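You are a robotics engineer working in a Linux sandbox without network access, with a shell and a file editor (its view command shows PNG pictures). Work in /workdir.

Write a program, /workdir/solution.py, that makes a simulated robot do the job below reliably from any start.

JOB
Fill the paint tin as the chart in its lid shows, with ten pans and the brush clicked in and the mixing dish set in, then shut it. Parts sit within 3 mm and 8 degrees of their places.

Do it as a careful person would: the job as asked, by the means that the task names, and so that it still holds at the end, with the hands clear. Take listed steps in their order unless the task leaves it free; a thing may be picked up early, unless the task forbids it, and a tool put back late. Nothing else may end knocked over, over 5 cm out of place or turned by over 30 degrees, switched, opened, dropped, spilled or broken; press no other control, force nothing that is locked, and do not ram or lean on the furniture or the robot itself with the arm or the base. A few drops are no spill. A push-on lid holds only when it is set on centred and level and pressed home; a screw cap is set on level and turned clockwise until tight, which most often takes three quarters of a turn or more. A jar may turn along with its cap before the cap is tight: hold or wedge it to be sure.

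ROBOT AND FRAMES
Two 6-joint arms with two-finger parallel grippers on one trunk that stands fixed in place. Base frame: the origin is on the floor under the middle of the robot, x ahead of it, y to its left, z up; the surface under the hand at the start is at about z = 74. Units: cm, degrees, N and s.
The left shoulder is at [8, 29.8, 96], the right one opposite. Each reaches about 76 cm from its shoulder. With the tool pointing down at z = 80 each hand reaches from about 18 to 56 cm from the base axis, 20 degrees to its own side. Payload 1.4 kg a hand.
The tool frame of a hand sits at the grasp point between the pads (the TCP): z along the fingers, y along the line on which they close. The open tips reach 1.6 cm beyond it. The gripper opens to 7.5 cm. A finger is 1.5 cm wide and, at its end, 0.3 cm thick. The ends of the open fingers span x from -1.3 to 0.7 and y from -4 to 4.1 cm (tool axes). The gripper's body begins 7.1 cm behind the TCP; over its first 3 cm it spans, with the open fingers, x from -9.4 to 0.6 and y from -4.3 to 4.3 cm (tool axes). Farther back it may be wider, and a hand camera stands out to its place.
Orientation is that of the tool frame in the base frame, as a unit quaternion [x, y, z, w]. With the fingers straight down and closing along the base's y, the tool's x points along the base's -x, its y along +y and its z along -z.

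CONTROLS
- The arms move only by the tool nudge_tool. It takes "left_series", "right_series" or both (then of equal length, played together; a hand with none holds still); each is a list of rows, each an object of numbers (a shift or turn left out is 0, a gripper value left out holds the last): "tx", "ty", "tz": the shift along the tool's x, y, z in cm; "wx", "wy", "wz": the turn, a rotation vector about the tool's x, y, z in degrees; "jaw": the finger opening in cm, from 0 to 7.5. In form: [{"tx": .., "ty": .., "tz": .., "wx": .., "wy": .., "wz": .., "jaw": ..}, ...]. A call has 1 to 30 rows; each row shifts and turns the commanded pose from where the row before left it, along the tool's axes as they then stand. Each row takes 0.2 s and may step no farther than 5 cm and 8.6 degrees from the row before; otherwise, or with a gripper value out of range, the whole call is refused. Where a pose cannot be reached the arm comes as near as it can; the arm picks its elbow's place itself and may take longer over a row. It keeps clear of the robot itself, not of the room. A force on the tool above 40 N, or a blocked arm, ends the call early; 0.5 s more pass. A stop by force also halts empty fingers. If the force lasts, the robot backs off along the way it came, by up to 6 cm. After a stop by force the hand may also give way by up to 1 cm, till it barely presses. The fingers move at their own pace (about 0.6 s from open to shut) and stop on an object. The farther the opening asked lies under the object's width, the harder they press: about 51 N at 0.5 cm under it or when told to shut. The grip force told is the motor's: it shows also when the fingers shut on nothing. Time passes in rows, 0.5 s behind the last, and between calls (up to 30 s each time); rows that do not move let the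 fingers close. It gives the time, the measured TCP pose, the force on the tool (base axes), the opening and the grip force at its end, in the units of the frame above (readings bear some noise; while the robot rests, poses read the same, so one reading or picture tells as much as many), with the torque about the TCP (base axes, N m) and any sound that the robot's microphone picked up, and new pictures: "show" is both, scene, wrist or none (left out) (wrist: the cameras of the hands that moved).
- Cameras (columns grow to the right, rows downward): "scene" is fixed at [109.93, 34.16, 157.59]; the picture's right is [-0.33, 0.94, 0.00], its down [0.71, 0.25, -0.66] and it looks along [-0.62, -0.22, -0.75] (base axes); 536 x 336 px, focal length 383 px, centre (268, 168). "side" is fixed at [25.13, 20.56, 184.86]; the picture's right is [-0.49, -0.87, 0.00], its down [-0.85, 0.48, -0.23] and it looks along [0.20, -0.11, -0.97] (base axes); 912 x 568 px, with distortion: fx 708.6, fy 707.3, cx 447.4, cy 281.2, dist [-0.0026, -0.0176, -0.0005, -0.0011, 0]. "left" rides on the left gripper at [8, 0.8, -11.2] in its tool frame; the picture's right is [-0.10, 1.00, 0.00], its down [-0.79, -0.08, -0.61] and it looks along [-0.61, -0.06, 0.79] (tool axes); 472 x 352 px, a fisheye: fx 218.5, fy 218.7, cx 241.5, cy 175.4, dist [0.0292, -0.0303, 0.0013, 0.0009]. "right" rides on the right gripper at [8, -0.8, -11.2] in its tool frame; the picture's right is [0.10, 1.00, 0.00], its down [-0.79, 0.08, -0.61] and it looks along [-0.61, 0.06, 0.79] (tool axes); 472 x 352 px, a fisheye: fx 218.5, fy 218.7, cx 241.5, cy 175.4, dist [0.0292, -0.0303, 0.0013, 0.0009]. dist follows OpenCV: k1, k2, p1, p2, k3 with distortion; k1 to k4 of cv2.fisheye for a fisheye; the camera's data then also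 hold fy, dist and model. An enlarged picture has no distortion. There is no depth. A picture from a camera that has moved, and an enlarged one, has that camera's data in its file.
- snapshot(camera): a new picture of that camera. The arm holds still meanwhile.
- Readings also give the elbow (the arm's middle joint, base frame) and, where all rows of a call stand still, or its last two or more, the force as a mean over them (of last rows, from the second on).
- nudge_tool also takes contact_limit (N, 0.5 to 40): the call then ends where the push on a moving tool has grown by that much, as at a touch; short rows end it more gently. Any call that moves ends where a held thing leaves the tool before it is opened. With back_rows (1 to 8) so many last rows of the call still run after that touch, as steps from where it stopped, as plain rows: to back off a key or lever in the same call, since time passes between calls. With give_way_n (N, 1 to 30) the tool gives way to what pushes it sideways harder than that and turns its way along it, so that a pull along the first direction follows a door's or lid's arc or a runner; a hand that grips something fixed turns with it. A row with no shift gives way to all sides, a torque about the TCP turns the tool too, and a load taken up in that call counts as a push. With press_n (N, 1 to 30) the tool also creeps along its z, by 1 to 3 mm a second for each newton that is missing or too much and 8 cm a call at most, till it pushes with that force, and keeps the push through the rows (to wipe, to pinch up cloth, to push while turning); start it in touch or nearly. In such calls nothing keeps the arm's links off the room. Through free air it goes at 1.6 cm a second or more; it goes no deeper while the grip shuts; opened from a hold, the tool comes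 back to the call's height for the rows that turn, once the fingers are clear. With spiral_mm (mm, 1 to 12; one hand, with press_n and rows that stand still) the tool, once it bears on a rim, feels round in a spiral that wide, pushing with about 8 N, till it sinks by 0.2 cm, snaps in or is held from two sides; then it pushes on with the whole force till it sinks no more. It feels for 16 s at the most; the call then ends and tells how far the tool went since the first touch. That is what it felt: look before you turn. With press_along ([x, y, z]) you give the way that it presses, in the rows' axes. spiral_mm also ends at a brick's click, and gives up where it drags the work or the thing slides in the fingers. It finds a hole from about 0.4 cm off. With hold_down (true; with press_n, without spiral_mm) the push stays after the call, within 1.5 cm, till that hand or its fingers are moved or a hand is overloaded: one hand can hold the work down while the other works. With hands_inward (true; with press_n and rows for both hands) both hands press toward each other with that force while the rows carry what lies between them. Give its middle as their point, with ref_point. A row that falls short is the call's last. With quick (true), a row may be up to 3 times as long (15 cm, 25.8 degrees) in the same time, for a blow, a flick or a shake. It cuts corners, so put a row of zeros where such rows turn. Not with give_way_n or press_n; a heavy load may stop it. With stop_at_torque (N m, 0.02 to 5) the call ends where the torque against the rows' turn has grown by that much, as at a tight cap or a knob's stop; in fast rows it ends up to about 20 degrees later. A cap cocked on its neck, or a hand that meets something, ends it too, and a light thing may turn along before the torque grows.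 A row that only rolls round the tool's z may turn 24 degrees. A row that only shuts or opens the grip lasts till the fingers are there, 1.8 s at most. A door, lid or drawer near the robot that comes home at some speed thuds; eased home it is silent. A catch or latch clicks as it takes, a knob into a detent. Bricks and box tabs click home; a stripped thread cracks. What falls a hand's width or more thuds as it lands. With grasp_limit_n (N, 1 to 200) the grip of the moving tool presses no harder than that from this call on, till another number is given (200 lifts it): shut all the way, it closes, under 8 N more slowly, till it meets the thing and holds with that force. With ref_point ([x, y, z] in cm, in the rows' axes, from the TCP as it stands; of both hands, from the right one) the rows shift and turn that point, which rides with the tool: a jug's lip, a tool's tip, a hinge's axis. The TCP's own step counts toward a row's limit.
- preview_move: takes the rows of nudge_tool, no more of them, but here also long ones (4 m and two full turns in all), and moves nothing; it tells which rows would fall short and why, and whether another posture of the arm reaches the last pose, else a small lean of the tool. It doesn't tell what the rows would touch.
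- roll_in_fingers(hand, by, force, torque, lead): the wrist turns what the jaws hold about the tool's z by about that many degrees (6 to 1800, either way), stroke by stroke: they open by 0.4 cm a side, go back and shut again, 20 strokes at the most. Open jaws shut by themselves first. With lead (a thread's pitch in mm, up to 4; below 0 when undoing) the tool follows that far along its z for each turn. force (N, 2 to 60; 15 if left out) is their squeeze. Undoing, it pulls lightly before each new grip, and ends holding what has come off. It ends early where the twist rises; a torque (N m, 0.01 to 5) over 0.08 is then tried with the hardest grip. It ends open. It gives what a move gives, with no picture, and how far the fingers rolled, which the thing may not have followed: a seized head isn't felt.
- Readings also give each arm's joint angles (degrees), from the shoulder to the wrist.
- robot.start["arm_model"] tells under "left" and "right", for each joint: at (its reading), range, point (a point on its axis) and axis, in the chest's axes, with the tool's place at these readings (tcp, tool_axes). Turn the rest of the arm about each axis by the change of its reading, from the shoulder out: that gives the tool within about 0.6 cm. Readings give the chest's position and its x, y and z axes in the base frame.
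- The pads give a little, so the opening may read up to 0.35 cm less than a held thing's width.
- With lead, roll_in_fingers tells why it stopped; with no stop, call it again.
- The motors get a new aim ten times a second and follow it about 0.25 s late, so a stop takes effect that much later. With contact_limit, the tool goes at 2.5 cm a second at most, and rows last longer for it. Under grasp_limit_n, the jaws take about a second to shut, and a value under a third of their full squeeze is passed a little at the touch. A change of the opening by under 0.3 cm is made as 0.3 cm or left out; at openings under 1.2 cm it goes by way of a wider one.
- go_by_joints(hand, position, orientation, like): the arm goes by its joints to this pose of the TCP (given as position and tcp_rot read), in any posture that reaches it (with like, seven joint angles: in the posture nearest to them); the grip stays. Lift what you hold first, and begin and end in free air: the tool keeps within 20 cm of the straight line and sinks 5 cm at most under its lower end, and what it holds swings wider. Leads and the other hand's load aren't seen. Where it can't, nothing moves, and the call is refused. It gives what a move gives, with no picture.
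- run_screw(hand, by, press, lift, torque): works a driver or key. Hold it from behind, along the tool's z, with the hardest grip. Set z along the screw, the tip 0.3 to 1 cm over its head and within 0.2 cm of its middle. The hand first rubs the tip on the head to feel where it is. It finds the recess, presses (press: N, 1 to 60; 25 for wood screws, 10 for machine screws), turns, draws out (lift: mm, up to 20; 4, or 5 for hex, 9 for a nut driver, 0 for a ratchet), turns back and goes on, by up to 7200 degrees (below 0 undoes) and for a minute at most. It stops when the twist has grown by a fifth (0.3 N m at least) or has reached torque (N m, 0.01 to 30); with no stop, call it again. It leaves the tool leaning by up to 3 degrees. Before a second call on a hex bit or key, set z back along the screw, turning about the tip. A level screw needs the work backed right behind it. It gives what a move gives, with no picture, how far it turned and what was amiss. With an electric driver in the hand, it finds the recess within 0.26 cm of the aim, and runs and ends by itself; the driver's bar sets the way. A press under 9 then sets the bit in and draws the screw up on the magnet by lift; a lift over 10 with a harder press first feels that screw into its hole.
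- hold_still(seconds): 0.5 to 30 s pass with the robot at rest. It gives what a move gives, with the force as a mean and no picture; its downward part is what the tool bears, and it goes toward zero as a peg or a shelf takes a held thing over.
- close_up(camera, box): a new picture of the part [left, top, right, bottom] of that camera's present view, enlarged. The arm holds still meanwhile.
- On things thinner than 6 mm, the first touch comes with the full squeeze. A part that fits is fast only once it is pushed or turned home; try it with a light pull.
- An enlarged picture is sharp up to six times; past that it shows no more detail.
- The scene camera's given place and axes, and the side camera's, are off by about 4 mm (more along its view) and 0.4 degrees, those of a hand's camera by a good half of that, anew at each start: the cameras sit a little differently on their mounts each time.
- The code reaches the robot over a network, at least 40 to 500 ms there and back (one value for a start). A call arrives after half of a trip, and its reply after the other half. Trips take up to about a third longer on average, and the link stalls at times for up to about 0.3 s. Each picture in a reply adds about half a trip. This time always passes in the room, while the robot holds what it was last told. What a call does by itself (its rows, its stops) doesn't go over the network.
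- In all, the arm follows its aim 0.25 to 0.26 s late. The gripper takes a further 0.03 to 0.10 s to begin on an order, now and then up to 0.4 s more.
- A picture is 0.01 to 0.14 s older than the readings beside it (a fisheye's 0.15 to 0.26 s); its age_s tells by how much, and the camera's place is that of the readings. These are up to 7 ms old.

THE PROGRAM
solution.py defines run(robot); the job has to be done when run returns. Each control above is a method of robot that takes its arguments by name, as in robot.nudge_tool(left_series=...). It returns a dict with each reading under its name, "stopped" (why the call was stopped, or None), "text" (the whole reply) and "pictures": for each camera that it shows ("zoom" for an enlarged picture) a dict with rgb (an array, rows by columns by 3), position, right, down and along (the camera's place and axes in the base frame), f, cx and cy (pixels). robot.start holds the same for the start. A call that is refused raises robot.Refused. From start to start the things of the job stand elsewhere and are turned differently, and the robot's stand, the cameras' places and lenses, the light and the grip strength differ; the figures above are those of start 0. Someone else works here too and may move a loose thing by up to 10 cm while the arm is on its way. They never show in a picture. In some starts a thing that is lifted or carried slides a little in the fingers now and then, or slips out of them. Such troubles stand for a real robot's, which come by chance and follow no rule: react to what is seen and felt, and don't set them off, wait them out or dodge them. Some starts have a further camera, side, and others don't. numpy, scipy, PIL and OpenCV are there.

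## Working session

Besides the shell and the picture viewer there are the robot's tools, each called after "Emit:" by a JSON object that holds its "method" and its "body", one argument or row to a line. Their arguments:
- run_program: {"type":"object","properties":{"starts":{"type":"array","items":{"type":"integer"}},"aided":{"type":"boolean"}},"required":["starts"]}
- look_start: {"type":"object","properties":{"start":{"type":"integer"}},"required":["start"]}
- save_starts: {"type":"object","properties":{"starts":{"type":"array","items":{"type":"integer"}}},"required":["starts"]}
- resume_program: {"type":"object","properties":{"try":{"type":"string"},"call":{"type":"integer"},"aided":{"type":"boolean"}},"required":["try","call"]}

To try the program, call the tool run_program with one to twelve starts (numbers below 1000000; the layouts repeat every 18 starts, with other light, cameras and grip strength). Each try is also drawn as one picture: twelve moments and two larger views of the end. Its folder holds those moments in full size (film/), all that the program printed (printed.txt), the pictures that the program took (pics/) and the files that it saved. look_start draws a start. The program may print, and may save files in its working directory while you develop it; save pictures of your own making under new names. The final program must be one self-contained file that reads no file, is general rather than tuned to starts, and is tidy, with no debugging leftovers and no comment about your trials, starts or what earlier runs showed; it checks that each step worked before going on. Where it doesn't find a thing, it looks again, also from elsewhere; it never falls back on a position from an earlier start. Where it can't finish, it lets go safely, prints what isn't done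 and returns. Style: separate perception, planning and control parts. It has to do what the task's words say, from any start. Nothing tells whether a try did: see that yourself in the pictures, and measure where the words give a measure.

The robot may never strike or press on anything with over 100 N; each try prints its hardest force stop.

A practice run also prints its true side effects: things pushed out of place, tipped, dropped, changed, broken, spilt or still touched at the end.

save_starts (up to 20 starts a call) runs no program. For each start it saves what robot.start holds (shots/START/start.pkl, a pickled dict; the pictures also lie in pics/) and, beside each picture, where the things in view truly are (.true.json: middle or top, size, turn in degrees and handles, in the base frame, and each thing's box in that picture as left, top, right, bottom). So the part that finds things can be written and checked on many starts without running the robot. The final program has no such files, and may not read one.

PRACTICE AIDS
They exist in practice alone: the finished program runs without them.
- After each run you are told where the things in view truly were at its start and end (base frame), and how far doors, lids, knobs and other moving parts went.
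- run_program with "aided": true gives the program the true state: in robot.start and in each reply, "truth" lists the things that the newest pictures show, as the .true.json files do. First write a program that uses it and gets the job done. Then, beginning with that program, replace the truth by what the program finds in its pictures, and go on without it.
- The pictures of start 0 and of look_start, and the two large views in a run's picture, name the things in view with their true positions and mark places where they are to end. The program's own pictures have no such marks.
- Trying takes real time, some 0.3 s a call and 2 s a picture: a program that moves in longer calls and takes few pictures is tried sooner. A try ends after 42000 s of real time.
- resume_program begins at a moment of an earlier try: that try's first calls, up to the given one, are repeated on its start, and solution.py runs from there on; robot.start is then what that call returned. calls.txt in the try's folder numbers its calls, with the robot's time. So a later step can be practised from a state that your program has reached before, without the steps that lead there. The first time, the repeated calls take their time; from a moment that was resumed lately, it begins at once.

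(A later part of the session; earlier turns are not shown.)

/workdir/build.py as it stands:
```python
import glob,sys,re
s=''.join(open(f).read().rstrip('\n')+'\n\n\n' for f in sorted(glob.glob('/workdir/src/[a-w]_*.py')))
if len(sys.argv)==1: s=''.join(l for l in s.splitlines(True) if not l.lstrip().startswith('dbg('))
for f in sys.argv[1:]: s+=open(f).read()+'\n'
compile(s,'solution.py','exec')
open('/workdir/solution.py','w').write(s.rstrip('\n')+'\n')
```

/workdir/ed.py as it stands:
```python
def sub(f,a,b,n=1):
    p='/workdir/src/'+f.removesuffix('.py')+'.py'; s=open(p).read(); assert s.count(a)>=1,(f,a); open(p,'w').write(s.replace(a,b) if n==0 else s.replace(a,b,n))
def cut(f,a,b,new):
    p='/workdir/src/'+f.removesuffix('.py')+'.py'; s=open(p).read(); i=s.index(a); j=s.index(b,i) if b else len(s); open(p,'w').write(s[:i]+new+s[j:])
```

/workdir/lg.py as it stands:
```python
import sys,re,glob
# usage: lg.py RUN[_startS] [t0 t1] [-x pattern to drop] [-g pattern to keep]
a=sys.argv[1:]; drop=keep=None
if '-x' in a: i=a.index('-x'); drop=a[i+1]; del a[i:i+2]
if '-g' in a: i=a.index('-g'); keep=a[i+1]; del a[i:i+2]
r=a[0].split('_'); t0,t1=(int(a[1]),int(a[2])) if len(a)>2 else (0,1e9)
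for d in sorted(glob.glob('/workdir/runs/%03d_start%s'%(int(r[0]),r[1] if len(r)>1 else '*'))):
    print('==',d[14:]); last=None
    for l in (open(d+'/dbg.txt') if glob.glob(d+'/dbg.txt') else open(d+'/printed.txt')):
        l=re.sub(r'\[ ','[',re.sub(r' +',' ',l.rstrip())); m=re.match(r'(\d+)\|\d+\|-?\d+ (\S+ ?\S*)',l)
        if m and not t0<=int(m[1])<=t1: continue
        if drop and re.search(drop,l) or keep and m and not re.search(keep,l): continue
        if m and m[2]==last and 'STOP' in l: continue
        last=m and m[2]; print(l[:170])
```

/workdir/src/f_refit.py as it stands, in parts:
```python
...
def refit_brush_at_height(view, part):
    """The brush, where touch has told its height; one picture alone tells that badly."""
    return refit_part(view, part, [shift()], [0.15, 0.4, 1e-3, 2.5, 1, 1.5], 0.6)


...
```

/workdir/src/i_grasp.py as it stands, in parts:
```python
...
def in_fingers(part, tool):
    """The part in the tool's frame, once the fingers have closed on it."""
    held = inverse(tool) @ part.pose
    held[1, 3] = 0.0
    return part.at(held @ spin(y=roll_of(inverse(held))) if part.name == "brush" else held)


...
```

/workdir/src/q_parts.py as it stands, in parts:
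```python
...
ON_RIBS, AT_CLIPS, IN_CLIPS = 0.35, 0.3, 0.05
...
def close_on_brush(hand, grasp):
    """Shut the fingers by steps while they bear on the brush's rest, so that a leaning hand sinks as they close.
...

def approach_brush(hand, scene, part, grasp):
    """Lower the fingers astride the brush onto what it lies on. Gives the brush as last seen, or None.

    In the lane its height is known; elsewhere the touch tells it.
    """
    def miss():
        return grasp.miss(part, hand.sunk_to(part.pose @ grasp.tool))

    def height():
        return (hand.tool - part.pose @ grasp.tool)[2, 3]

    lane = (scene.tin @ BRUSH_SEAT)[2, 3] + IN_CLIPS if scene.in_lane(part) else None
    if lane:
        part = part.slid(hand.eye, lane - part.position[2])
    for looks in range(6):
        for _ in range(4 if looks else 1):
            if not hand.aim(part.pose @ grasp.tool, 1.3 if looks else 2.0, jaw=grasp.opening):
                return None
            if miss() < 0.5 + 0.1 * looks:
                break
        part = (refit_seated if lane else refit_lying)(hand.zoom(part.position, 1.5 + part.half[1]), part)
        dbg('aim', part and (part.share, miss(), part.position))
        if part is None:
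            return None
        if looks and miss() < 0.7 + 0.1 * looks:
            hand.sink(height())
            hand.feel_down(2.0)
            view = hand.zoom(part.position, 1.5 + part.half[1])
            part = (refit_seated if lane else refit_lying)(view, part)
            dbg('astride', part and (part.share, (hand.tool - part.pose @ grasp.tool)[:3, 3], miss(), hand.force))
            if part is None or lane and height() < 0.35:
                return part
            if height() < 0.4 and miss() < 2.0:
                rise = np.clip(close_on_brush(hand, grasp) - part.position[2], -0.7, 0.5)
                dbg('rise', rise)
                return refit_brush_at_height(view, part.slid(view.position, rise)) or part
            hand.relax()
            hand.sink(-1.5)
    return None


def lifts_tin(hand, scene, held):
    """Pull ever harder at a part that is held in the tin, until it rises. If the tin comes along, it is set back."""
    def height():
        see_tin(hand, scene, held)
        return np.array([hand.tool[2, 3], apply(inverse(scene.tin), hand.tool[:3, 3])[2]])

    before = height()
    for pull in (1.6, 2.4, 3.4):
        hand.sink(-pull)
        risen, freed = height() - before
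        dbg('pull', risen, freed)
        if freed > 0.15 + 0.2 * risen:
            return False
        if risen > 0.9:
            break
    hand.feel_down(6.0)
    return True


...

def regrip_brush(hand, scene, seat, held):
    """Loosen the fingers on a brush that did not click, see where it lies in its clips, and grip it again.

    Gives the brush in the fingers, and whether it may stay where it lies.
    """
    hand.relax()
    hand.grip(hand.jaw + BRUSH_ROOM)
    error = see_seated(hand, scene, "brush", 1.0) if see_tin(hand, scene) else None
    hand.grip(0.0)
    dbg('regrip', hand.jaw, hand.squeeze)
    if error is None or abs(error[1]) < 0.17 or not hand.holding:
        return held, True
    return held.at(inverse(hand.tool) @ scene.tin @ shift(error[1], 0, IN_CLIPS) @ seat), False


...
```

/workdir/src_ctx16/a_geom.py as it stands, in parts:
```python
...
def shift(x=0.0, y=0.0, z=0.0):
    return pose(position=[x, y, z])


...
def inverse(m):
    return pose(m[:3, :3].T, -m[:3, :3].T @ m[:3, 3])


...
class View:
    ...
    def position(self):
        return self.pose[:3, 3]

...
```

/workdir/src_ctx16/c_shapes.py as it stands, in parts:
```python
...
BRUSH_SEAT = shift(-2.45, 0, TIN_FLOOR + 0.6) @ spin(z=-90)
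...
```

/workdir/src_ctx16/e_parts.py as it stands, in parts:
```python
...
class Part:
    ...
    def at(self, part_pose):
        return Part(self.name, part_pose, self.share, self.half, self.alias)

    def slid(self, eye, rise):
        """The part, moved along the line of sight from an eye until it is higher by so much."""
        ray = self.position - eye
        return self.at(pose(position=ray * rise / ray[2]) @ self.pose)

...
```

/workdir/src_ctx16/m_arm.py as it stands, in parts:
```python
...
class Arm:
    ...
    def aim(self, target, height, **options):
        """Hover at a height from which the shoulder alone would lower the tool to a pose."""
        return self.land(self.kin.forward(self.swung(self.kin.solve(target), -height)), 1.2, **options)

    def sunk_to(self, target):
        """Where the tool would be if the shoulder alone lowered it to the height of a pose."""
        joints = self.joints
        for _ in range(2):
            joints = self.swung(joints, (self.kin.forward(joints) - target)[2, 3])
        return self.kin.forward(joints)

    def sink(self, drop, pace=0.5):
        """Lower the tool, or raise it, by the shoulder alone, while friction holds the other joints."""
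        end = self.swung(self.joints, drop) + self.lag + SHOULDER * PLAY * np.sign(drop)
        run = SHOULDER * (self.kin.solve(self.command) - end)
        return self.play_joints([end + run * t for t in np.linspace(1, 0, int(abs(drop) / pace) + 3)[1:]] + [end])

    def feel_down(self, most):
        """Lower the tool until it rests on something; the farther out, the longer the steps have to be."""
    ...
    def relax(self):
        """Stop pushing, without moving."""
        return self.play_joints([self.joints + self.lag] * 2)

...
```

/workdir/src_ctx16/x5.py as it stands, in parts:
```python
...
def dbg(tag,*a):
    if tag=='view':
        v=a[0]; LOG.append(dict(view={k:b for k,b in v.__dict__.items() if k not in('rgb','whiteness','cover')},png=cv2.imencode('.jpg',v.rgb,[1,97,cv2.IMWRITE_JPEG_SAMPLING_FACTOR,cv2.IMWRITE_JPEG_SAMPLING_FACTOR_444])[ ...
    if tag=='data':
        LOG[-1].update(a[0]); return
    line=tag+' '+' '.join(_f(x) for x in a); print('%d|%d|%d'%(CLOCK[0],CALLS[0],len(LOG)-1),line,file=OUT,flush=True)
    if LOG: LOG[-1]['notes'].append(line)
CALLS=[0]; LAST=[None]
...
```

```bash
cd /workdir && cat > e11.py <<'E'
from ed import *
sub('q_parts','''    return held.at(inverse(hand.tool) @ scene.tin @ shift(error[1], 0, IN_CLIPS) @ seat), False''',
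'''    return in_fingers(held.at(scene.tin @ shift(error[1], 0, IN_CLIPS) @ BRUSH_SEAT), hand.tool), False''')
sub('q_parts','def regrip_brush(hand, scene, seat, held):','def regrip_brush(hand, scene, held):')
sub('q_parts','regrip_brush(hand, scene, seat, held)','regrip_brush(hand, scene, held)')
cut('q_parts','def approach_brush(hand, scene, part, grasp):','def lifts_tin(','''def approach_brush(hand, scene, part, grasp):
    """Lower the fingers astride the brush onto what it lies on. Gives the brush as last seen, or None.

    In the tin's lane its height is known; elsewhere the touch tells it.
    """
    def zoom():
        return hand.zoom(part.position, 1.5 + part.half[1])

    def miss():
        return grasp.miss(part, hand.sunk_to(part.pose @ grasp.tool))

    def height():
        return (hand.tool - part.pose @ grasp.tool)[2, 3]

    in_lane, refit = scene.in_lane(part), refit_lying
    if in_lane:
        part, refit = part.slid(hand.eye, (scene.tin @ BRUSH_SEAT - part.pose)[2, 3] + IN_CLIPS), refit_seated
    for looks in range(6):
        for _ in range(4 if looks else 1):
            if not hand.aim(part.pose @ grasp.tool, 1.3 if looks else 2.0, jaw=grasp.opening):
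                return None
            if miss() < 0.5 + 0.1 * looks:
                break
        part = refit(zoom(), part)
        dbg('aim', part and (part.share, miss(), part.position), hand.jaw)
        if part is None:
            return None
        if looks and miss() < 0.7 + 0.1 * looks:
            hand.sink(height())
            hand.feel_down(2.0)
            view = zoom()
            part = refit(view, part)
            dbg('astride', part and (part.share, (hand.tool - part.pose @ grasp.tool)[:3, 3], miss(), hand.force))
            if part is None or in_lane and height() < 0.35:
                return part
            if height() < 0.4 and miss() < 2.0:
                rise = np.clip(close_on_brush(hand, grasp) - part.position[2], -0.7, 0.5)
                dbg('rise', rise)
                return refit_brush_at_height(view, part.slid(view.position, rise)) or part
            hand.relax()
            hand.sink(-1.5)
    return None


''')
E
python3 e11.py; sed '/^_hos=/,$d' src/x5.py > src/x6.py; cat >> src/x6.py <<'E'
FORCED=[0,None]
def _off(held,seat):
    if held.name!='brush' or FORCED[0]>=2: return seat
    if FORCED[1] is None: FORCED[1]=(0.5,-0.5,0.38,-0.65,0.75,-0.38)[CALLS[0]%6]; dbg('FORCED',FORCED[1])
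    return shift(x=FORCED[1])@seat
_lu=line_up; _sts=sink_to_seat; _rb=regrip_brush
def line_up(hand,scene,seat,held,anew): return _lu(hand,scene,_off(held,seat),held,anew)
def sink_to_seat(hand,scene,seat,held,allowed): return _sts(hand,scene,_off(held,seat),held,allowed)
def regrip_brush(hand,scene,held):
    FORCED[0]+=1; FORCED[1]=None
    return (held,True) if FORCED[0]==1 else _rb(hand,scene,held)
E
python3 lint.py | tail -3; python3 build.py src/x6.py
```

```text
unused local hair_edges extra
unused local dish_sights eye
2857 lines
```

Emit:
{"method": "run_program", "body": {
  "starts": [117,118,119,120,121,123],
  "aided": true
}}

```text
start 117: the program ran to its end; ended at 1327 s after 947 calls; force stops 0; side effects: none; picture: runs/060_start117/film.png
truly, at the start (base frame, cm): paint tin middle [52.9, 8.9, 75.4], turned 91.0 degrees; mixing dish middle [39.7, 35.2, 75.3], turned 6.0 degrees; yellow paint pan middle [64.1, 15.9, 75.3], turned -16.0 degrees; orange paint pan middle [60.0, -9.3, 75.3], turned 17.0 degrees; red paint pan middle [51.3, 40.2, 75.3], turned -154.0 degrees; pink paint pan middle [42.1, -5.8, 75.3], turned 121.0 degrees; purple paint pan middle [53.2, 45.4, 75.3], turned 10.0 degrees; blue paint pan middle [42.6, -20.1, 75.3], turned -93.0 degrees; teal paint pan middle [59.7, -28.4, 75.3], turned 67.0 degrees; green paint pan middle [58.3, 20.8, 75.3], turned 96.0 degrees; brown paint pan middle [62.5, -22.9, 75.3], turned 54.0 degrees; black paint pan middle [66.3, 32.8, 75.3], turned -140.0 degrees; pocket brush middle [62.7, 41.8, 75.8], turned -89.0 degrees; paint tin lid middle [41.1, 8.7, 75.4], turned to 180.0 degrees (shut 0.0, open 180.0); grey paint pan middle [54.8, 29.8, 75.3], turned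 -79.0 degrees; white paint pan middle [48.3, -23.4, 75.3], turned -90.0 degrees
truly, at the end (base frame, cm): paint tin middle [52.1, 6.7, 75.4], turned 33.0 degrees; mixing dish middle [57.0, 9.8, 75.7], turned -147.0 degrees; yellow paint pan middle [44.9, 5.3, 75.7], turned -147.0 degrees; orange paint pan middle [46.8, 6.5, 75.7], turned 32.0 degrees; red paint pan middle [48.6, 7.7, 75.7], turned 33.0 degrees; pink paint pan middle [50.5, 8.8, 75.7], turned 33.0 degrees; purple paint pan middle [52.3, 10.0, 75.7], turned -147.0 degrees; blue paint pan middle [47.8, 0.7, 75.7], turned 32.0 degrees; teal paint pan middle [49.7, 1.9, 75.7], turned 33.0 degrees; green paint pan middle [51.5, 3.1, 75.7], turned 33.0 degrees; brown paint pan middle [53.4, 4.3, 75.7], turned 32.0 degrees; black paint pan middle [55.2, 5.5, 75.7], turned 33.0 degrees; pocket brush middle [50.0, 5.3, 75.8], turned 32.0 degrees; white paint pan middle [48.3, -23.4, 75.3], turned -90.0 degrees; grey paint pan middle [54.8, 29.8, 75.3], turned -78.0 degrees; brush rest middle [62.8, 42.7, 75.4], turned -89.0 degrees
truly, parts that move: paint tin lid turns from 0 (shut) to 180 (open) degrees: 180 at the start, -0 to 180 on the way, -0 at the end
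The tin is filled and shut.

start 118: the program ran to its end; ended at 1116 s after 690 calls; force stops 0; side effects: none; picture: runs/060_start118/film.png
truly, at the start (base frame, cm): paint tin middle [43.0, 14.1, 75.6], turned 91.0 degrees; mixing dish middle [42.7, 27.3, 75.3], turned 112.0 degrees; yellow paint pan middle [41.9, 37.0, 75.3], turned 39.0 degrees; orange paint pan middle [56.4, 5.0, 75.3], turned 127.0 degrees; red paint pan middle [57.2, 13.5, 75.3], turned 86.0 degrees; pink paint pan middle [43.2, -3.4, 75.3], turned -117.0 degrees; purple paint pan middle [54.9, 20.0, 75.3], turned 60.0 degrees; blue paint pan middle [46.6, 1.0, 75.3], turned -57.0 degrees; teal paint pan middle [60.6, -19.3, 75.3], turned -125.0 degrees; green paint pan middle [58.6, 49.8, 75.3], turned 67.0 degrees; brown paint pan middle [58.6, -3.4, 75.3], turned -46.0 degrees; black paint pan middle [45.2, 42.4, 75.3], turned -55.0 degrees; pocket brush middle [64.2, 45.2, 75.8], turned -90.0 degrees; paint tin lid middle [31.3, 13.8, 74.7], turned to 180.0 degrees (shut 0.0, open 180.0); white paint pan middle [48.6, -19.8, 75.3], turned -91.0 degrees; grey paint pan middle [56.1, 33.3, 75.3], turned -80.0 degrees
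truly, at the end (base frame, cm): paint tin middle [42.0, 12.0, 75.4], turned 66.0 degrees; yellow paint pan middle [36.7, 6.9, 75.7], turned -115.0 degrees; orange paint pan middle [37.6, 8.9, 75.7], turned 66.0 degrees; red paint pan middle [38.5, 10.9, 75.7], turned -114.0 degrees; pink paint pan middle [39.4, 12.9, 75.7], turned -114.0 degrees; purple paint pan middle [40.3, 14.9, 75.7], turned 66.0 degrees; blue paint pan middle [41.6, 4.7, 75.7], turned -115.0 degrees; teal paint pan middle [42.5, 6.7, 75.7], turned 66.0 degrees; green paint pan middle [43.5, 8.7, 75.7], turned -114.0 degrees; brown paint pan middle [44.4, 10.7, 75.7], turned -115.0 degrees; black paint pan middle [45.3, 12.7, 75.7], turned 66.0 degrees; pocket brush middle [40.9, 9.6, 75.9], turned 65.0 degrees; grey paint pan middle [56.1, 33.3, 75.3], turned -80.0 degrees; white paint pan middle [48.6, -19.8, 75.3], turned -91.0 degrees; paint tin lid middle [42.0, 12.0, 76.8], turned to -0.0 degrees (shut 0.0, open 180.0)
truly, parts that move: paint tin lid turns from 0 (shut) to 180 (open) degrees: 180 at the start, -0 to 180 on the way, -0 at the end
The tin is filled and shut.

start 119: the program ran to its end; ended at 1174 s after 848 calls; force stops 0; side effects: none; picture: runs/060_start119/film.png
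truly, at the start (base frame, cm): paint tin middle [39.3, -6.7, 75.3], turned -5.0 degrees; mixing dish middle [55.2, 42.6, 75.3], turned -125.0 degrees; yellow paint pan middle [68.2, 17.0, 75.3], turned -134.0 degrees; orange paint pan middle [63.9, -5.1, 75.3], turned 69.0 degrees; red paint pan middle [51.0, 34.1, 75.3], turned 153.0 degrees; pink paint pan middle [42.2, -22.9, 75.3], turned -99.0 degrees; purple paint pan middle [55.2, 5.3, 75.3], turned -78.0 degrees; blue paint pan middle [50.7, -34.7, 75.3], turned 169.0 degrees; teal paint pan middle [62.6, -28.5, 75.3], turned -4.0 degrees; green paint pan middle [40.5, 26.7, 75.1], turned 28.0 degrees; brown paint pan middle [60.6, -37.5, 75.3], turned 64.0 degrees; black paint pan middle [64.0, 7.6, 75.3], turned -80.0 degrees; pocket brush middle [64.2, 35.2, 75.8], turned -90.0 degrees; grey paint pan middle [56.1, 23.3, 75.3], turned -80.0 degrees; paint tin lid middle [40.3, 5.1, 75.4], turned to 180.0 degrees (shut 0.0, open 180.0); white paint pan middle [48.6, -29.8, 75.3], turned -91.0 degrees
truly, at the end (base frame, cm): paint tin middle [38.4, -12.0, 75.3], turned 2.0 degrees; mixing dish middle [44.1, -11.8, 76.0], turned -178.0 degrees; yellow paint pan middle [31.5, -9.6, 75.1], turned -178.0 degrees; orange paint pan middle [33.7, -9.5, 75.2], turned -178.0 degrees; red paint pan middle [35.9, -9.4, 75.4], turned -178.0 degrees; pink paint pan middle [38.1, -9.4, 75.5], turned 2.0 degrees; purple paint pan middle [40.3, -9.3, 75.7], turned 2.0 degrees; blue paint pan middle [31.7, -15.0, 75.1], turned -178.0 degrees; teal paint pan middle [33.9, -14.9, 75.2], turned 2.0 degrees; green paint pan middle [36.1, -14.8, 75.4], turned 2.0 degrees; brown paint pan middle [38.3, -14.8, 75.5],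 turned 2.0 degrees; black paint pan middle [40.5, -14.7, 75.7], turned -178.0 degrees; pocket brush middle [35.9, -12.1, 75.5], turned 2.0 degrees; white paint pan middle [48.6, -29.8, 75.3], turned -91.0 degrees; paint tin lid middle [38.3, -12.0, 76.6], turned to -0.0 degrees (shut 0.0, open 180.0)
truly, parts that move: paint tin lid turns from 0 (shut) to 180 (open) degrees: 180 at the start, -0 to 180 on the way, -0 at the end
The tin is filled and shut.

start 120: the program ran to its end; ended at 1510 s after 841 calls; force stops 0; side effects: none; picture: runs/060_start120/film.png
truly, at the start (base frame, cm): paint tin middle [44.2, 9.9, 75.4], turned 94.0 degrees; mixing dish middle [54.0, 27.9, 75.3], turned -92.0 degrees; yellow paint pan middle [38.4, 37.8, 74.9], turned 147.0 degrees; orange paint pan middle [58.0, -8.5, 75.3], turned 102.0 degrees; red paint pan middle [55.5, 45.5, 75.3], turned -122.0 degrees; pink paint pan middle [52.0, -7.9, 75.3], turned 104.0 degrees; purple paint pan middle [49.3, 50.1, 75.3], turned -152.0 degrees; blue paint pan middle [42.2, -4.8, 75.3], turned 29.0 degrees; teal paint pan middle [62.4, -24.3, 75.3], turned 129.0 degrees; green paint pan middle [44.2, 30.5, 75.3], turned 67.0 degrees; brown paint pan middle [66.9, -7.1, 75.3], turned 31.0 degrees; black paint pan middle [46.9, 25.7, 75.3], turned 26.0 degrees; pocket brush middle [62.9, 44.7, 75.8], turned -89.0 degrees; grey paint pan middle [55.0, 32.7, 75.3], turned -79.0 degrees; white paint pan middle [48.0, -20.4, 75.3], turned -91.0 degrees; paint tin lid middle [32.4, 9.1, 75.4], turned to 180.0 degrees (shut 0.0, open 180.0)
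truly, at the end (base frame, cm): paint tin middle [47.4, 10.0, 75.4], turned 67.0 degrees; mixing dish middle [49.7, 15.4, 75.7], turned -113.0 degrees; yellow paint pan middle [42.2, 4.8, 75.7], turned 68.0 degrees; orange paint pan middle [43.1, 6.8, 75.7], turned 67.0 degrees; red paint pan middle [44.0, 8.9, 75.7], turned 67.0 degrees; pink paint pan middle [44.8, 10.9, 75.7], turned -113.0 degrees; blue paint pan middle [47.2, 2.7, 75.7], turned 67.0 degrees; teal paint pan middle [48.1, 4.7, 75.7], turned -113.0 degrees; green paint pan middle [48.9, 6.8, 75.7], turned -113.0 degrees; brown paint pan middle [49.8, 8.8, 75.7], turned -112.0 degrees; black paint pan middle [50.7, 10.8, 75.7], turned -113.0 degrees; pocket brush middle [46.4, 7.7, 75.8], turned 67.0 degrees; grey paint pan middle [55.0, 32.7, 75.3], turned -79.0 degrees; white paint pan middle [48.0, -20.4, 75.3], turned -91.0 degrees; brush rest middle [62.9, 45.5, 75.4], turned -89.0 degrees
truly, parts that move: paint tin lid turns from 0 (shut) to 180 (open) degrees: 180 at the start, -0 to 180 on the way, -0 at the end
The tin is filled and shut.

start 121: the program ran to its end; ended at 1155 s after 861 calls; force stops 0; side effects: none; picture: runs/060_start121/film.png
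truly, at the start (base frame, cm): paint tin middle [47.7, 9.2, 75.4], turned 93.0 degrees; mixing dish middle [66.7, 27.6, 75.3], turned 25.0 degrees; yellow paint pan middle [40.3, 34.4, 75.1], turned -100.0 degrees; orange paint pan middle [61.5, -9.8, 75.3], turned 103.0 degrees; red paint pan middle [54.2, 46.9, 75.3], turned 59.0 degrees; pink paint pan middle [42.4, -25.3, 75.3], turned -165.0 degrees; purple paint pan middle [49.7, 33.7, 75.3], turned -18.0 degrees; blue paint pan middle [41.2, -13.8, 75.3], turned -56.0 degrees; teal paint pan middle [65.9, 2.4, 75.3], turned -179.0 degrees; green paint pan middle [57.3, 39.2, 75.3], turned -39.0 degrees; brown paint pan middle [64.1, -17.1, 75.3], turned -167.0 degrees; black paint pan middle [49.0, 43.6, 75.3], turned 3.0 degrees; pocket brush middle [64.0, 40.9, 75.8], turned -91.0 degrees; white paint pan middle [47.7, -23.9, 75.3], turned -92.0 degrees; paint tin lid middle [35.9, 8.6, 75.4], turned to 180.0 degrees (shut 0.0, open 180.0); grey paint pan middle [55.8, 29.1, 75.3], turned -80.0 degrees
truly, at the end (base frame, cm): paint tin middle [49.9, 13.4, 75.4], turned 147.0 degrees; mixing dish middle [45.0, 16.5, 75.7], turned -33.0 degrees; yellow paint pan middle [54.1, 7.4, 75.7], turned 147.0 degrees; orange paint pan middle [52.3, 8.6, 75.7], turned 146.0 degrees; red paint pan middle [50.4, 9.8, 75.7], turned -33.0 degrees; pink paint pan middle [48.6, 11.0, 75.7], turned 147.0 degrees; purple paint pan middle [46.8, 12.2, 75.7], turned -33.0 degrees; blue paint pan middle [57.1, 11.9, 75.7], turned -33.0 degrees; teal paint pan middle [55.2, 13.1, 75.7], turned 147.0 degrees; green paint pan middle [53.4, 14.3, 75.7], turned -33.0 degrees; brown paint pan middle [51.6, 15.5, 75.7], turned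 147.0 degrees; black paint pan middle [49.7, 16.7, 75.7], turned -33.0 degrees; pocket brush middle [52.0, 12.0, 75.8], turned 147.0 degrees; white paint pan middle [47.7, -23.9, 75.3], turned -92.0 degrees; grey paint pan middle [55.8, 29.1, 75.3], turned -80.0 degrees
truly, parts that move: paint tin lid turns from 0 (shut) to 180 (open) degrees: 180 at the start, -0 to 180 on the way, -0 at the end
The tin is filled and shut.

start 123: the program ran to its end; ended at 1676 s after 1100 calls; force stops 0; side effects: none; picture: runs/060_start123/film.png
truly, at the start (base frame, cm): paint tin middle [48.5, 7.0, 75.4], turned -90.0 degrees; mixing dish middle [47.9, 28.5, 75.3], turned -20.0 degrees; yellow paint pan middle [58.3, 32.2, 75.3], turned -65.0 degrees; orange paint pan middle [60.2, -28.6, 75.3], turned 61.0 degrees; red paint pan middle [50.8, 40.7, 75.3], turned -82.0 degrees; pink paint pan middle [37.7, 1.1, 74.5], turned 38.0 degrees; purple paint pan middle [42.5, 42.1, 75.3], turned 52.0 degrees; blue paint pan middle [47.2, -29.5, 75.3], turned 112.0 degrees; teal paint pan middle [68.3, -10.6, 75.3], turned -88.0 degrees; green paint pan middle [41.4, 32.6, 75.3], turned -110.0 degrees; brown paint pan middle [61.6, -3.9, 75.3], turned 115.0 degrees; black paint pan middle [55.5, 41.1, 75.3], turned 46.0 degrees; pocket brush middle [64.2, 40.2, 75.8], turned -90.0 degrees; white paint pan middle [48.6, -24.8, 75.3], turned -91.0 degrees
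truly, at the end (base frame, cm): paint tin middle [45.2, 10.1, 75.4], turned -111.0 degrees; mixing dish middle [43.0, 4.7, 75.7], turned 69.0 degrees; yellow paint pan middle [50.2, 15.4, 75.7], turned 69.0 degrees; orange paint pan middle [49.4, 13.4, 75.7], turned 68.0 degrees; red paint pan middle [48.6, 11.3, 75.7], turned 69.0 degrees; pink paint pan middle [47.8, 9.3, 75.7], turned 69.0 degrees; purple paint pan middle [47.0, 7.2, 75.7], turned -111.0 degrees; blue paint pan middle [45.2, 17.4, 75.7], turned -111.0 degrees; teal paint pan middle [44.4, 15.4, 75.7], turned -112.0 degrees; green paint pan middle [43.6, 13.3, 75.7], turned 69.0 degrees; brown paint pan middle [42.8, 11.3, 75.7], turned 69.0 degrees; black paint pan middle [42.0, 9.2, 75.7], turned -111.0 degrees; pocket brush middle [46.1, 12.4, 75.8], turned -112.0 degrees; white paint pan middle [48.7, -24.8, 75.3], turned -91.0 degrees; grey paint pan middle [56.2, 28.3, 75.3], turned -79.0 degrees
truly, parts that move: paint tin lid turns from 0 (shut) to 180 (open) degrees: 180 at the start, -0 to 180 on the way, -0 at the end
The tin is filled and shut.
```

```bash
cd /workdir; python3 sm.py 060 | cut -c1-330; python3 lg.py 60 -g 'PART brush|astride|gripped 0|pull|FORCED|DONE brush|seated brush|regrip|on clips|heard: snap|STOP' | awk '/^==/{f=0; print} /FORCED/{f=1} f' | cut -d' ' -f2- | cut -c1-62 | awk '/^060/{printf "\n%s: ", $0; next}{printf "%s | ", $0}' | cut -c1-1900
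```

```text
060_start117 | yel@87 .s ora@137 .s? red@193 .s pin@242 .s pur@297 .s blu@450 .D.D.s tea@562 .D.s gre@608 .s bro@692 .D.s bla@789 .sp dis@835 .s [871 FORCE] bru@1038 .F.sspBpBpB! bru@1206 ..sss open@1218 [drag@1221] lid=76.10 standing@1286 down@1304 down@1322p | The tin is filled and shut.
060_start118 | yel@109 .s ora@180 .s red@286 .D.s pin@382 .s pur@442 .s blu@532 .sp tea@646 .D.s gre@714 .s bro@775 .s bla@838 .s dis@881 .s bru@978 .ss open@996 [drag@1000] lid=100.50 standing@1070 down@1089 down@1111p | The tin is filled and shut.
060_start119 | yel@151 .D.s ora@278 .D.s red@321 .s pin@379 .s pur@435 .s blu@484 .s tea@541 .sR gre@589 .s bro@698 .D.sp bla@817 .D.s dis@852 .s bru@961 ...s?! bru@1069 .ss open@1084 [drag@1087] lid=86.00 standing@1134R down@1151 down@1169p | The tin is filled and shut.
060_start120 | yel@193 .sssp ora@305 .D.s red@415 ...s pin@593 .D.s pur@660 .s blu@732 .s tea@813 .s gre@871 .s bro@1029 ..D..s bla@1089 .s dis@1140 .s bru@1247 .ss?! bru@1352 .ss open@1374 [drag@1378] lid=89.20 standing@1459 down@1480 down@1504p | The tin is filled and shut.
060_start121 | ora@169 ..D.sp red@236 .s yel@296 ..s pin@408 .D.ss pur@452 .s tea@541 .D.s gre@586 .s blu@623 .s bro@744 ..D.s bla@788 .s dis@890 .D.s bru@969 .s?! bru@1051 .ss open@1062 [drag@1065] lid=80.50 standing@1116RRRR down@1132 down@1150p | The tin is filled and shut.
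060_start123 | pur@109 .s pin@160 .s red@210 .s ora@322 .D.s yel@378 .s bla@437 .s gre@1064 .s tea@1216 .D.sp blu@1269 .s dis@1323 .s bru@1392 .s [1399 FILLED (brown is not in its place) ()] bro@1556 .D.ssp open@1565 [drag@1568] lid=88.10 standing@1630 down@1647 down@1671p | The tin is filled and shut.

060_start117: FORCED 0.38 | on clips 0.04 0.40 | pull 0.68 0.52 | on clips 0.04 0.11 | seated brush (0.93 [0.2 0.23 0.08 -0.94 -0. -0.5 ]) | STOP nudge_tool stopped in row 5 (left hand): the arm was bloc | DONE brush True False | PART brush 2 brush [53.47 5.76 76.43] | astride (0.85 [0.37 -0.1 0.42] 1.17 [-7. 1.4 4.3]) | astride (0.81 [0.16 -0.03 0.42] 0.11 [-6.8 2.9 3.9]) | astride (0.84 [0.3 -0.22 0.44] 0.76 [-10. 3.9 4.6]) | astride (0.83 [0.18 -0.17 0.48] 0.41 [-8.5 3.3 4.5]) | astride (0.86 [0.2 -0.11 0.49] 0.19 [-4. 1.9 4. ]) | PART brush 3 brush [53.71 5.95 76.75] | astride (0.77 [0.31 -0.19 0.54] 0.62 [-8.2 2.8 5.3]) | astride (0.76 [-0.11 0.14 -0.2 ] 0.45 [-2.4 1.1 5.2]) | gripped 0.76 54.50 | pull 0.66 0.39 | FORCED 0.50 | on clips 0.04 0.30 | pull 1.27 1.16 | on clips 0.02 -0.03 | seated brush (0.79 [0.04 0.43 0.08 1.5 0. -0.3 ]) | regrip 0.74 55.20 | pull 1.13 0.99 | on clips 0.05 0.05 | heard: snap | seated brush (0.85 [0.08 -0.08 0.08 -0.85 -0. -0.82]) | DONE brush True True | seated brush (0.95 [0.1 -0.07 0.09 -0.06 -0. -0.42]) | 
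060_start118: FORCED -0.38 | on clips 0.05 0.24 | pull 1.31 1.28 | on clips 0.11 0.06 | heard: snap | seated brush (0.89 [0.03 -0.16 0.08 0.28 -0. -0.52]) | DONE brush True True | seated brush (0.89 [0.03 -0.18 0.09 0.01 0. -0.4 ]) | 
060_start119: FORCED -0.65 | on clips 0.04 0.08 | seated brush (0.93 [0.05 -0.55 0.08 0.53 0. -0.17]) | DONE brush False False | PART brush 3 brush [35.8 -8.48 76.11] | astride (0.77 [0.21 -0.35 0.64] 0.73 [-2. 4. 4.6]) | astride (0.81 [0.19 -0.39 0.68] 0.85 [-2.2 3.9 4.1]) | astride (0.85 [-0.06 -0.05 -0.38] 0.88 [-2.2 3.5 3.6]) | gripped 0.78 28.70 | pull 1.09 0.87 | FORCED 0.50 | on clips 0.11 0.18 | seated brush (0.80 [-0.05 0.45 0.08 -0.41 -0. 0.14]) | regrip 0.74 56.00 | pull 0.82 0.69 | on clips 0.07 0.04 | heard: snap | seated brush (0.90 [0.03 0.05 0.08 -0.63 -0. -0.15]) | DONE brush True True | seated brush (0.96 [-0.01 0.02 0.07 -0.25 -0. 0.03]) | STOP nudge_tool None (right hand out of reach, approached as f | 
060_start120: FORCED 0.75 | on clips 0.04 0.39 | pull 1.29 1.17 | on clips 0.14 0.00 | seated brush (0.84 [0.02 0.72 0.08 -0.07 0. -0.11]) | DONE brush False False | PART brush 1 brush [44.53 6.26 76.46] | astride (0.91 [0.28 -0.17 0.55] 0.48 [-5.7 4.2 4. ]) | astride (0.85 [-0.05 -0.06 -0.14] 0.38 [-4.3 3. 6.1]) | gripped 0.76 52.20 | pull 1.06 0.83 | FORCED -0.50 | on clips 0.05 0.27 | seated brush (0.93 [0.01 -0.51 0.09 3.56 -0. 0.15]) | regrip 0.76 51.90 | pull 0.79 0.68 | on clips 0.09 0.06 | heard: snap | seated brush (0.95 [0.05 0.02 0.09 1.7 -0. 0.37]) | DONE brush True True | seated brush (0.95 [0.01 -0.04 0.08 0.07 0. 0.56]) | 
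060_start121: FORCED -0.50 | on clips 0.02 0.06 | seated brush (0.94 [0.2 -0.53 0.08 1.3 -0. -0.03]) | DONE brush False False | PART brush 1 brush [48.04 5.39 76.98] | astride (0.91 [0.24 -0.32 0.59] 0.78 [-1. -0.5 6.1]) | astride (0.94 [-0.12 -0.08 -0.19] 0.46 [-2.2 2.2 3.9]) | gripped 0.76 53.20 | pull 1.16 0.86 | FORCED -0.65 | on clips 0.03 0.26 | seated brush (0.86 [0.07 -0.8 0.08 0.93 -0. 0.44]) | regrip 0.74 53.60 | pull 0.77 0.61 | on clips 0.04 0.05 | heard: snap | seated brush (0.93 [0.11 -0.03 0.08 1.85 -0. 0.6 ]) | DONE brush True True | seated brush (0.88 [0.1 -0.08 0.08 -0.21 0. 0.46]) | STOP nudge_tool None (left hand out of reach, approached as fa | 
060_start123: FORCED -0.38 | on clips 0.03 0.15 | heard: snap | seated brush (0.84 [-0.08 0.11 0.08 -0.84 -0. -1.11]) | DONE brush True True | seated brush (0.96 [-0.01 -0.07 0.07 0.76 -0. -1.27]) | pull 0.31 0.12 | pull 1.92 1.75 | heard: snap | seated brush (0.96 [-0.05 -0.04 0.07 0.97 -0. -1.35]) | 
```

```bash
cd /workdir && python3 lg.py 60_123 0 1560 -g 'brown|SEARCH|MISSING|ALIAS|PART' | cut -c1-190 | head -70
```

```text
== 060_start123
20|22|7 tin (1.00 338 [48.35 7.14 74.66] (yellow orange red pink purple blue teal green brown black))
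23|26|9 tin (1.00 368 [48.46 6.99 74.88] (yellow orange red pink purple blue teal green brown black))
35|40|19 spot [68.16 -10.23 75.2 ] 8.44 ((brown 0.76) (teal 0.66))
44|49|24 MISSING () ([0.99 0.11 0. ] 70.54)
44|49|24 PART purple 0 purple [42.14 42.22 75.2 ]
109|90|35 PART pink 0 pink [37.65 1.21 74.43]
160|126|46 PART red 0 red [50.49 40.89 74.95]
210|158|57 PART orange 0 orange [60.24 -28.95 75.8 ]
260|188|61 PART orange 1 orange [45.04 -8.85 75.34]
322|230|74 PART yellow 0 yellow [58.04 32.4 74.82]
378|265|85 PART black 0 black [55.16 41.3 74.98]
437|302|96 PART brown 0 brown [61.8 -3.77 74.82]
450|307|97 hover brown ((brown 0.95)) [0.48 -0.1 1.11 -1.81 -0.97 -2.88]
454|311|99 hover brown ((brown 0.94)) [-0.09 -0.12 0.15 -0.14 0.01 -0.01]
466|320|102 PART brown 1 brown [61.84 -3.33 76.09]
470|323|103 hover brown ((brown 0.87)) [0.78 -1.1 -0.42 1.14 0.46 -23.1 ]
475|327|105 hover brown ((brown 0.95)) [0.45 -0.02 0.37 -0.85 -0.56 -0.07]
478|331|107 hover brown ((brown 0.95)) [0.13 -0.04 -0.19 -0.22 0.22 0.27]
572|377|113 PART brown 2 brown [62.64 -1.6 75.9 ]
575|380|114 hover brown ((brown 0.91)) [-0.19 0.04 0.18 0.31 -0.36 0.15]
668|426|120 PART brown 3 brown [62.59 -1.8 76.08]
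680|431|121 hover brown ((brown 0.80) (teal 0.59)) [-1.68 -1.56 -1.52 -1.96 2.64 4.59]
688|438|125 PART brown 4 brown [64.17 -3.45 74.54]
700|443|126 hover brown ((brown 0.95)) [1.27 1.32 1.35 2.35 -2.17 -5.24]
704|447|128 hover brown ((brown 0.99)) [0.38 0.2 0.13 -0.13 -0.34 0.19]
797|493|134 PART brown 5 brown [62.5 -1.88 75.93]
809|498|135 hover brown ((brown 0.88)) [-1.61 -0.7 -0.91 -1.01 -3.24 5.65]
811|502|137 hover brown ((brown 0.72)) [0.35 0.32 0.32 -1.95 -1.78 178.85]
819|507|139 PART brown 6 brown [62.83 -3.18 75.33]
827|517|145 hover brown ((brown 0.71)) [0.29 -0.17 0.11 -0.03 0.21 0.03]
831|521|147 hover brown ((brown 0.78) (teal 0.60)) [0.06 0.36 -0.55 3.58 2.59 -179.33]
875|544|151 PART brown 7 brown [63.05 -3.48 74.86]
878|550|155 spot [68.96 -10.48 75.2 ] 5.45 ((teal 0.91) (brown 0.81))
892|557|158 hover brown ((brown 0.82)) [1.14 0.22 0.91 2.09 2.94 -4.85]
895|561|160 hover brown ((brown 0.91)) [0.36 0.11 0.11 -0.16 0.12 -0.17]
974|600|166 PART brown 8 brown [62.6 -2.06 75.95]
985|605|167 hover brown ((brown 0.86) (teal 0.59)) [-1.06 2.48 -0.4 0.95 1.1 11.57]
990|609|169 hover brown ((brown 0.86)) [0.04 0.11 -0.05 -0.94 -0.27 179.82]
999|618|173 PART brown 9 brown [60. -3.07 75.47]
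1002|621|174 hover brown ((brown 0.82)) [0.2 -0.19 0.06 -0.05 0.18 -0.24]
1010|628|178 PART green 0 green [41.12 32.74 75.28]
1064|663|189 PART teal 0 teal [65.74 -7.99 77.03]
1128|703|197 PART teal 1 teal [45.09 -8.67 75.38]
1216|759|210 PART blue 0 blue [47.3 -29.51 75.52]
1269|794|221 PART dish 0 dish [47.76 28.75 75.04]
1323|828|232 PART brush 0 brush [63.62 40.42 75.66]
1399|896|262 FILLED (brown is not in its place) ()
1399|896|262 PART brown 0 brown [59.85 -3.3 75.53]
1410|901|263 hover brown ((brown 0.99)) [-0.57 0.22 0.25 0.47 -2.33 178.15]
1444|928|269 PART brown 1 brown [55.32 -6.69 75.59]
1447|931|270 hover brown ((brown 0.98)) [0.08 -0.23 0.13 4.25 2.97 -179.86]
1527|986|288 seated brown (0.82 [0.01 0.05 0.08 -0.12 20.76 0.79])
1556|1003|291 DONE brown True True
```

```bash
cd /workdir && python3 lg.py 60_123 437 1010 -x 'spot|view' | cut -c1-170 | head -120
```

```text
== 060_start123
437|301|95 see tin (1.00 292 [0.01 -0.13 0.14 -0.11 0.03 -0.1 ] [0.25])
437|302|96 seated black (0.98 [-0.04 0.04 0.1 -0.22 0.04 -0.01])
437|302|96 DONE black True True
437|302|96 PART brown 0 brown [61.8 -3.77 74.82]
450|307|97 hover brown ((brown 0.95)) [0.48 -0.1 1.11 -1.81 -0.97 -2.88]
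450|308|98 see tin (1.00 273 [-1.14 0.7 0.49 2.05 1.82 -1.98] [0.29])
450|308|98 plan 14.09 38 8 1.90 False
454|311|99 hover brown ((brown 0.94)) [-0.09 -0.12 0.15 -0.14 0.01 -0.01]
454|312|100 see tin (1.00 255 [-0. 0.15 0.14 0.16 0.02 -0.18] [0.23])
454|312|100 plan 13.66 38 8 1.90 False
457|314|101 take (0.92 11.59 [-0.78 0.43 -1.09 0.19 -0.01 0.13])
460|316|102 take (0.83 0.52 [-0.04 -0.13 -0.07 -0.09 -0.02 0.01])
461|317|102 gripped 0.00 40.60
466|320|102 PART brown 1 brown [61.84 -3.33 76.09]
470|323|103 hover brown ((brown 0.87)) [0.78 -1.1 -0.42 1.14 0.46 -23.1 ]
470|324|104 see tin (0.84 268 [-0.19 -0.36 -0.3 -1.1 -0.82 1.54] [0.15])
470|324|104 plan 11.52 38 -8 1.90 False
475|327|105 hover brown ((brown 0.95)) [0.45 -0.02 0.37 -0.85 -0.56 -0.07]
475|328|106 see tin (1.00 273 [-0.39 0.04 0.31 0.99 0.91 -0.21] [0.27])
475|328|106 plan 10.51 38 0 1.90 False
478|331|107 hover brown ((brown 0.95)) [0.13 -0.04 -0.19 -0.22 0.22 0.27]
478|332|108 see tin (1.00 264 [-0.14 -0.04 -0.12 -0.1 -0.04 0.01] [0.24])
478|332|108 plan 10.11 38 0 1.90 False
481|334|109 take (0.72 11.53 [-0.6 0.28 -1.29 0.42 0.59 -0.57])
498|342|110 take (0.54 2.48 [-0.44 0.12 -0.03 -0.28 -0.64 0.75])
516|350|111 take (0.58 2.73 [-0.35 0. -0.14 -0.05 -0.32 -0.38])
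533|358|112 take (0.59 2.63 [-0.32 0.18 -0.15 -0.73 -0.8 0.59])
550|366|113 take (0.60 2.62 [-0.47 0.18 -0.03 -0.28 -1. 0.45])
570|375|113 RISE 3.38
572|377|113 PART brown 2 brown [62.64 -1.6 75.9 ]
575|380|114 hover brown ((brown 0.91)) [-0.19 0.04 0.18 0.31 -0.36 0.15]
575|381|115 see tin (1.00 276 [0.23 -0.03 0.16 -0.02 0.2 -0.04] [0.3])
575|381|115 plan 11.57 38 0 1.90 False
578|383|116 take (0.87 3.86 [0.18 0.21 -0.73 -0.51 2.05 -0.26])
595|391|117 take (0.86 2.70 [-0.32 -0.18 -0.16 0.36 -0.22 -0.19])
612|399|118 take (0.82 2.28 [-0.31 -0.01 -0.11 -0.05 -0.5 0.31])
629|407|119 take (0.77 2.49 [-0.24 0.06 -0.19 -0.25 -0.15 -0.06])
646|415|120 take (0.75 2.45 [-0.28 0.12 -0.15 -0.17 -0.49 0.09])
666|424|120 RISE 3.65
668|426|120 PART brown 3 brown [62.59 -1.8 76.08]
680|431|121 hover brown ((brown 0.80) (teal 0.59)) [-1.68 -1.56 -1.52 -1.96 2.64 4.59]
680|432|122 see tin (1.00 167 [1.43 -0.09 -0.55 -1.87 -2.27 1.82] [0.32])
680|432|122 plan 28.37 43 0 1.90 False
684|434|123 take (0.64 11.43 [0.14 0.28 -2.01 1.36 -0.3 1.31])
684|435|124 take (0.59 11.86 [0.2 0.34 -2.13 1.82 0.06 1.94])
684|436|125 take (0.57 11.95 [0.23 0.32 -2.17 1.35 -0.05 1.78])
688|438|125 PART brown 4 brown [64.17 -3.45 74.54]
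700|443|126 hover brown ((brown 0.95)) [1.27 1.32 1.35 2.35 -2.17 -5.24]
700|444|127 see tin (0.82 226 [-1.1 0.31 0.37 1.45 1.83 -2.32] [0.08])
700|444|127 plan 14.19 38 -8 1.90 False
704|447|128 hover brown ((brown 0.99)) [0.38 0.2 0.13 -0.13 -0.34 0.19]
704|448|129 see tin (1.00 278 [-0.38 -0.16 0.14 0.06 0.38 -0.11] [0.33])
704|448|129 plan 13.60 38 -8 1.90 False
707|450|130 take (0.93 3.17 [0.36 -0.13 -0.74 0.89 1.88 -0.87])
724|458|131 take (0.79 2.41 [-0.47 -0.02 -0. 0.01 -0.53 -0.04])
741|466|132 take (0.86 2.32 [-0.32 -0.06 -0.1 -0.11 -0.46 0.34])
758|474|133 take (0.85 2.46 [-0.25 -0.01 -0.18 -0.1 -0.16 0.1 ])
775|482|134 take (0.85 2.58 [-0.46 -0.05 -0.03 0.09 -0.69 -0.09])
795|491|134 RISE 3.59
797|493|134 PART brown 5 brown [62.5 -1.88 75.93]
809|498|135 hover brown ((brown 0.88)) [-1.61 -0.7 -0.91 -1.01 -3.24 5.65]
809|499|136 see tin (0.88 104 [1.57 -0.25 -0.39 -0.84 -0.38 3.19] [0.37])
809|499|136 plan 16.39 48 8 3.00 False
811|502|137 hover brown ((brown 0.72)) [0.35 0.32 0.32 -1.95 -1.78 178.85]
811|503|138 see tin None
811|503|138 plan 16.13 48 8 3.00 False
815|505|139 take None
819|507|139 PART brown 6 brown [62.83 -3.18 75.33]
822|510|140 see tin (1.00 360 [-0.33 0.13 -0.24 -0.53 -1.49 -0.87] [0.14])
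827|517|145 hover brown ((brown 0.71)) [0.29 -0.17 0.11 -0.03 0.21 0.03]
827|518|146 see tin (0.98 101 [0.52 -0.05 0.1 -0.17 -0.58 -0.63] [0.21])
827|518|146 plan 16.85 43 8 3.00 False
831|521|147 hover brown ((brown 0.78) (teal 0.60)) [0.06 0.36 -0.55 3.58 2.59 -179.33]
831|522|148 see tin None
831|522|148 plan 16.21 43 8 3.00 False
835|524|149 take (0.70 11.78 [-0.02 0.68 -1.8 3.81 -1.8 2.68])
852|532|150 take (0.74 6.68 [-0.82 -0.18 -0.38 -0.61 0.78 0.17])
870|540|151 take (0.75 6.02 [-0.66 0.17 -0.35 0.92 -1.38 0.75])
873|542|151 RISE 3.48
875|544|151 PART brown 7 brown [63.05 -3.48 74.86]
878|547|152 see tin (1.00 359 [-0.44 0.08 -0.11 0.18 0.41 0.58] [0.14])
892|557|158 hover brown ((brown 0.82)) [1.14 0.22 0.91 2.09 2.94 -4.85]
892|558|159 see tin (0.82 267 [-0.85 0.38 0.49 0.86 1.09 -2.08] [0.21])
892|558|159 plan 15.30 43 8 3.00 False
895|561|160 hover brown ((brown 0.91)) [0.36 0.11 0.11 -0.16 0.12 -0.17]
895|562|161 see tin (0.84 282 [-0.22 -0.13 0.16 0.27 0.23 0.12] [0.09])
895|562|161 plan 14.75 43 8 3.00 False
899|564|162 take (0.91 2.77 [0.81 0.86 -0.44 -1.46 2.38 1.04])
916|572|163 take (0.74 2.24 [0.14 -0.32 0.18 0.31 0.37 -0.2 ])
933|580|164 take (0.74 1.83 [0.24 0.11 0.1 -0.14 0.35 0.19])
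950|588|165 take (0.72 2.00 [0.32 -0.16 -0. 0.14 0.44 0.01])
967|596|166 take (0.71 2.06 [0.22 -0.18 0.1 0.14 0.21 0.08])
969|597|166 gripped 0.00 44.60
974|600|166 PART brown 8 brown [62.6 -2.06 75.95]
985|605|167 hover brown ((brown 0.86) (teal 0.59)) [-1.06 2.48 -0.4 0.95 1.1 11.57]
985|606|168 see tin (1.00 146 [1.31 -0.37 -0.51 -1.36 -1.53 4.38] [0.3])
985|606|168 plan 12.97 43 8 3.00 False
990|609|169 hover brown ((brown 0.86)) [0.04 0.11 -0.05 -0.94 -0.27 179.82]
990|610|170 see tin (0.99 87 [0.03 -0.04 -0.02 0.05 -0.16 -0.25] [0.29])
990|610|170 plan 12.03 43 8 3.00 False
993|612|171 take (0.54 5.73 [1.44 -0.3 -0.55 0.34 -11.81 -1.05])
993|613|172 take (0.62 5.97 [1.36 -0.81 -0.43 0.49 -12.88 -0.8 ])
993|614|173 take (0.64 5.98 [1.14 -0.89 -0.24 0.53 -12.94 -0.55])
997|616|173 RISE 2.63
999|618|173 PART brown 9 brown [60. -3.07 75.47]
1002|621|174 hover brown ((brown 0.82)) [0.2 -0.19 0.06 -0.05 0.18 -0.24]
1002|622|175 see tin (0.97 106 [0.18 -0.13 0.06 0. 0.05 -0.16] [0.26])
1002|622|175 plan 14.47 43 8 3.00 False
1005|624|176 take (0.48 3.99 [0.8 -0.49 -0.6 -0.4 -5.57 -4.48])
1005|625|177 take (0.52 5.11 [1.17 -0.51 -0.62 -1.84 -12.08 -3.31])
1005|626|178 take (0.58 3.99 [0.77 -0.44 -0.64 -0.66 -5.31 -4.5 ])
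1010|628|178 PART green 0 green [41.12 32.74 75.28]
```

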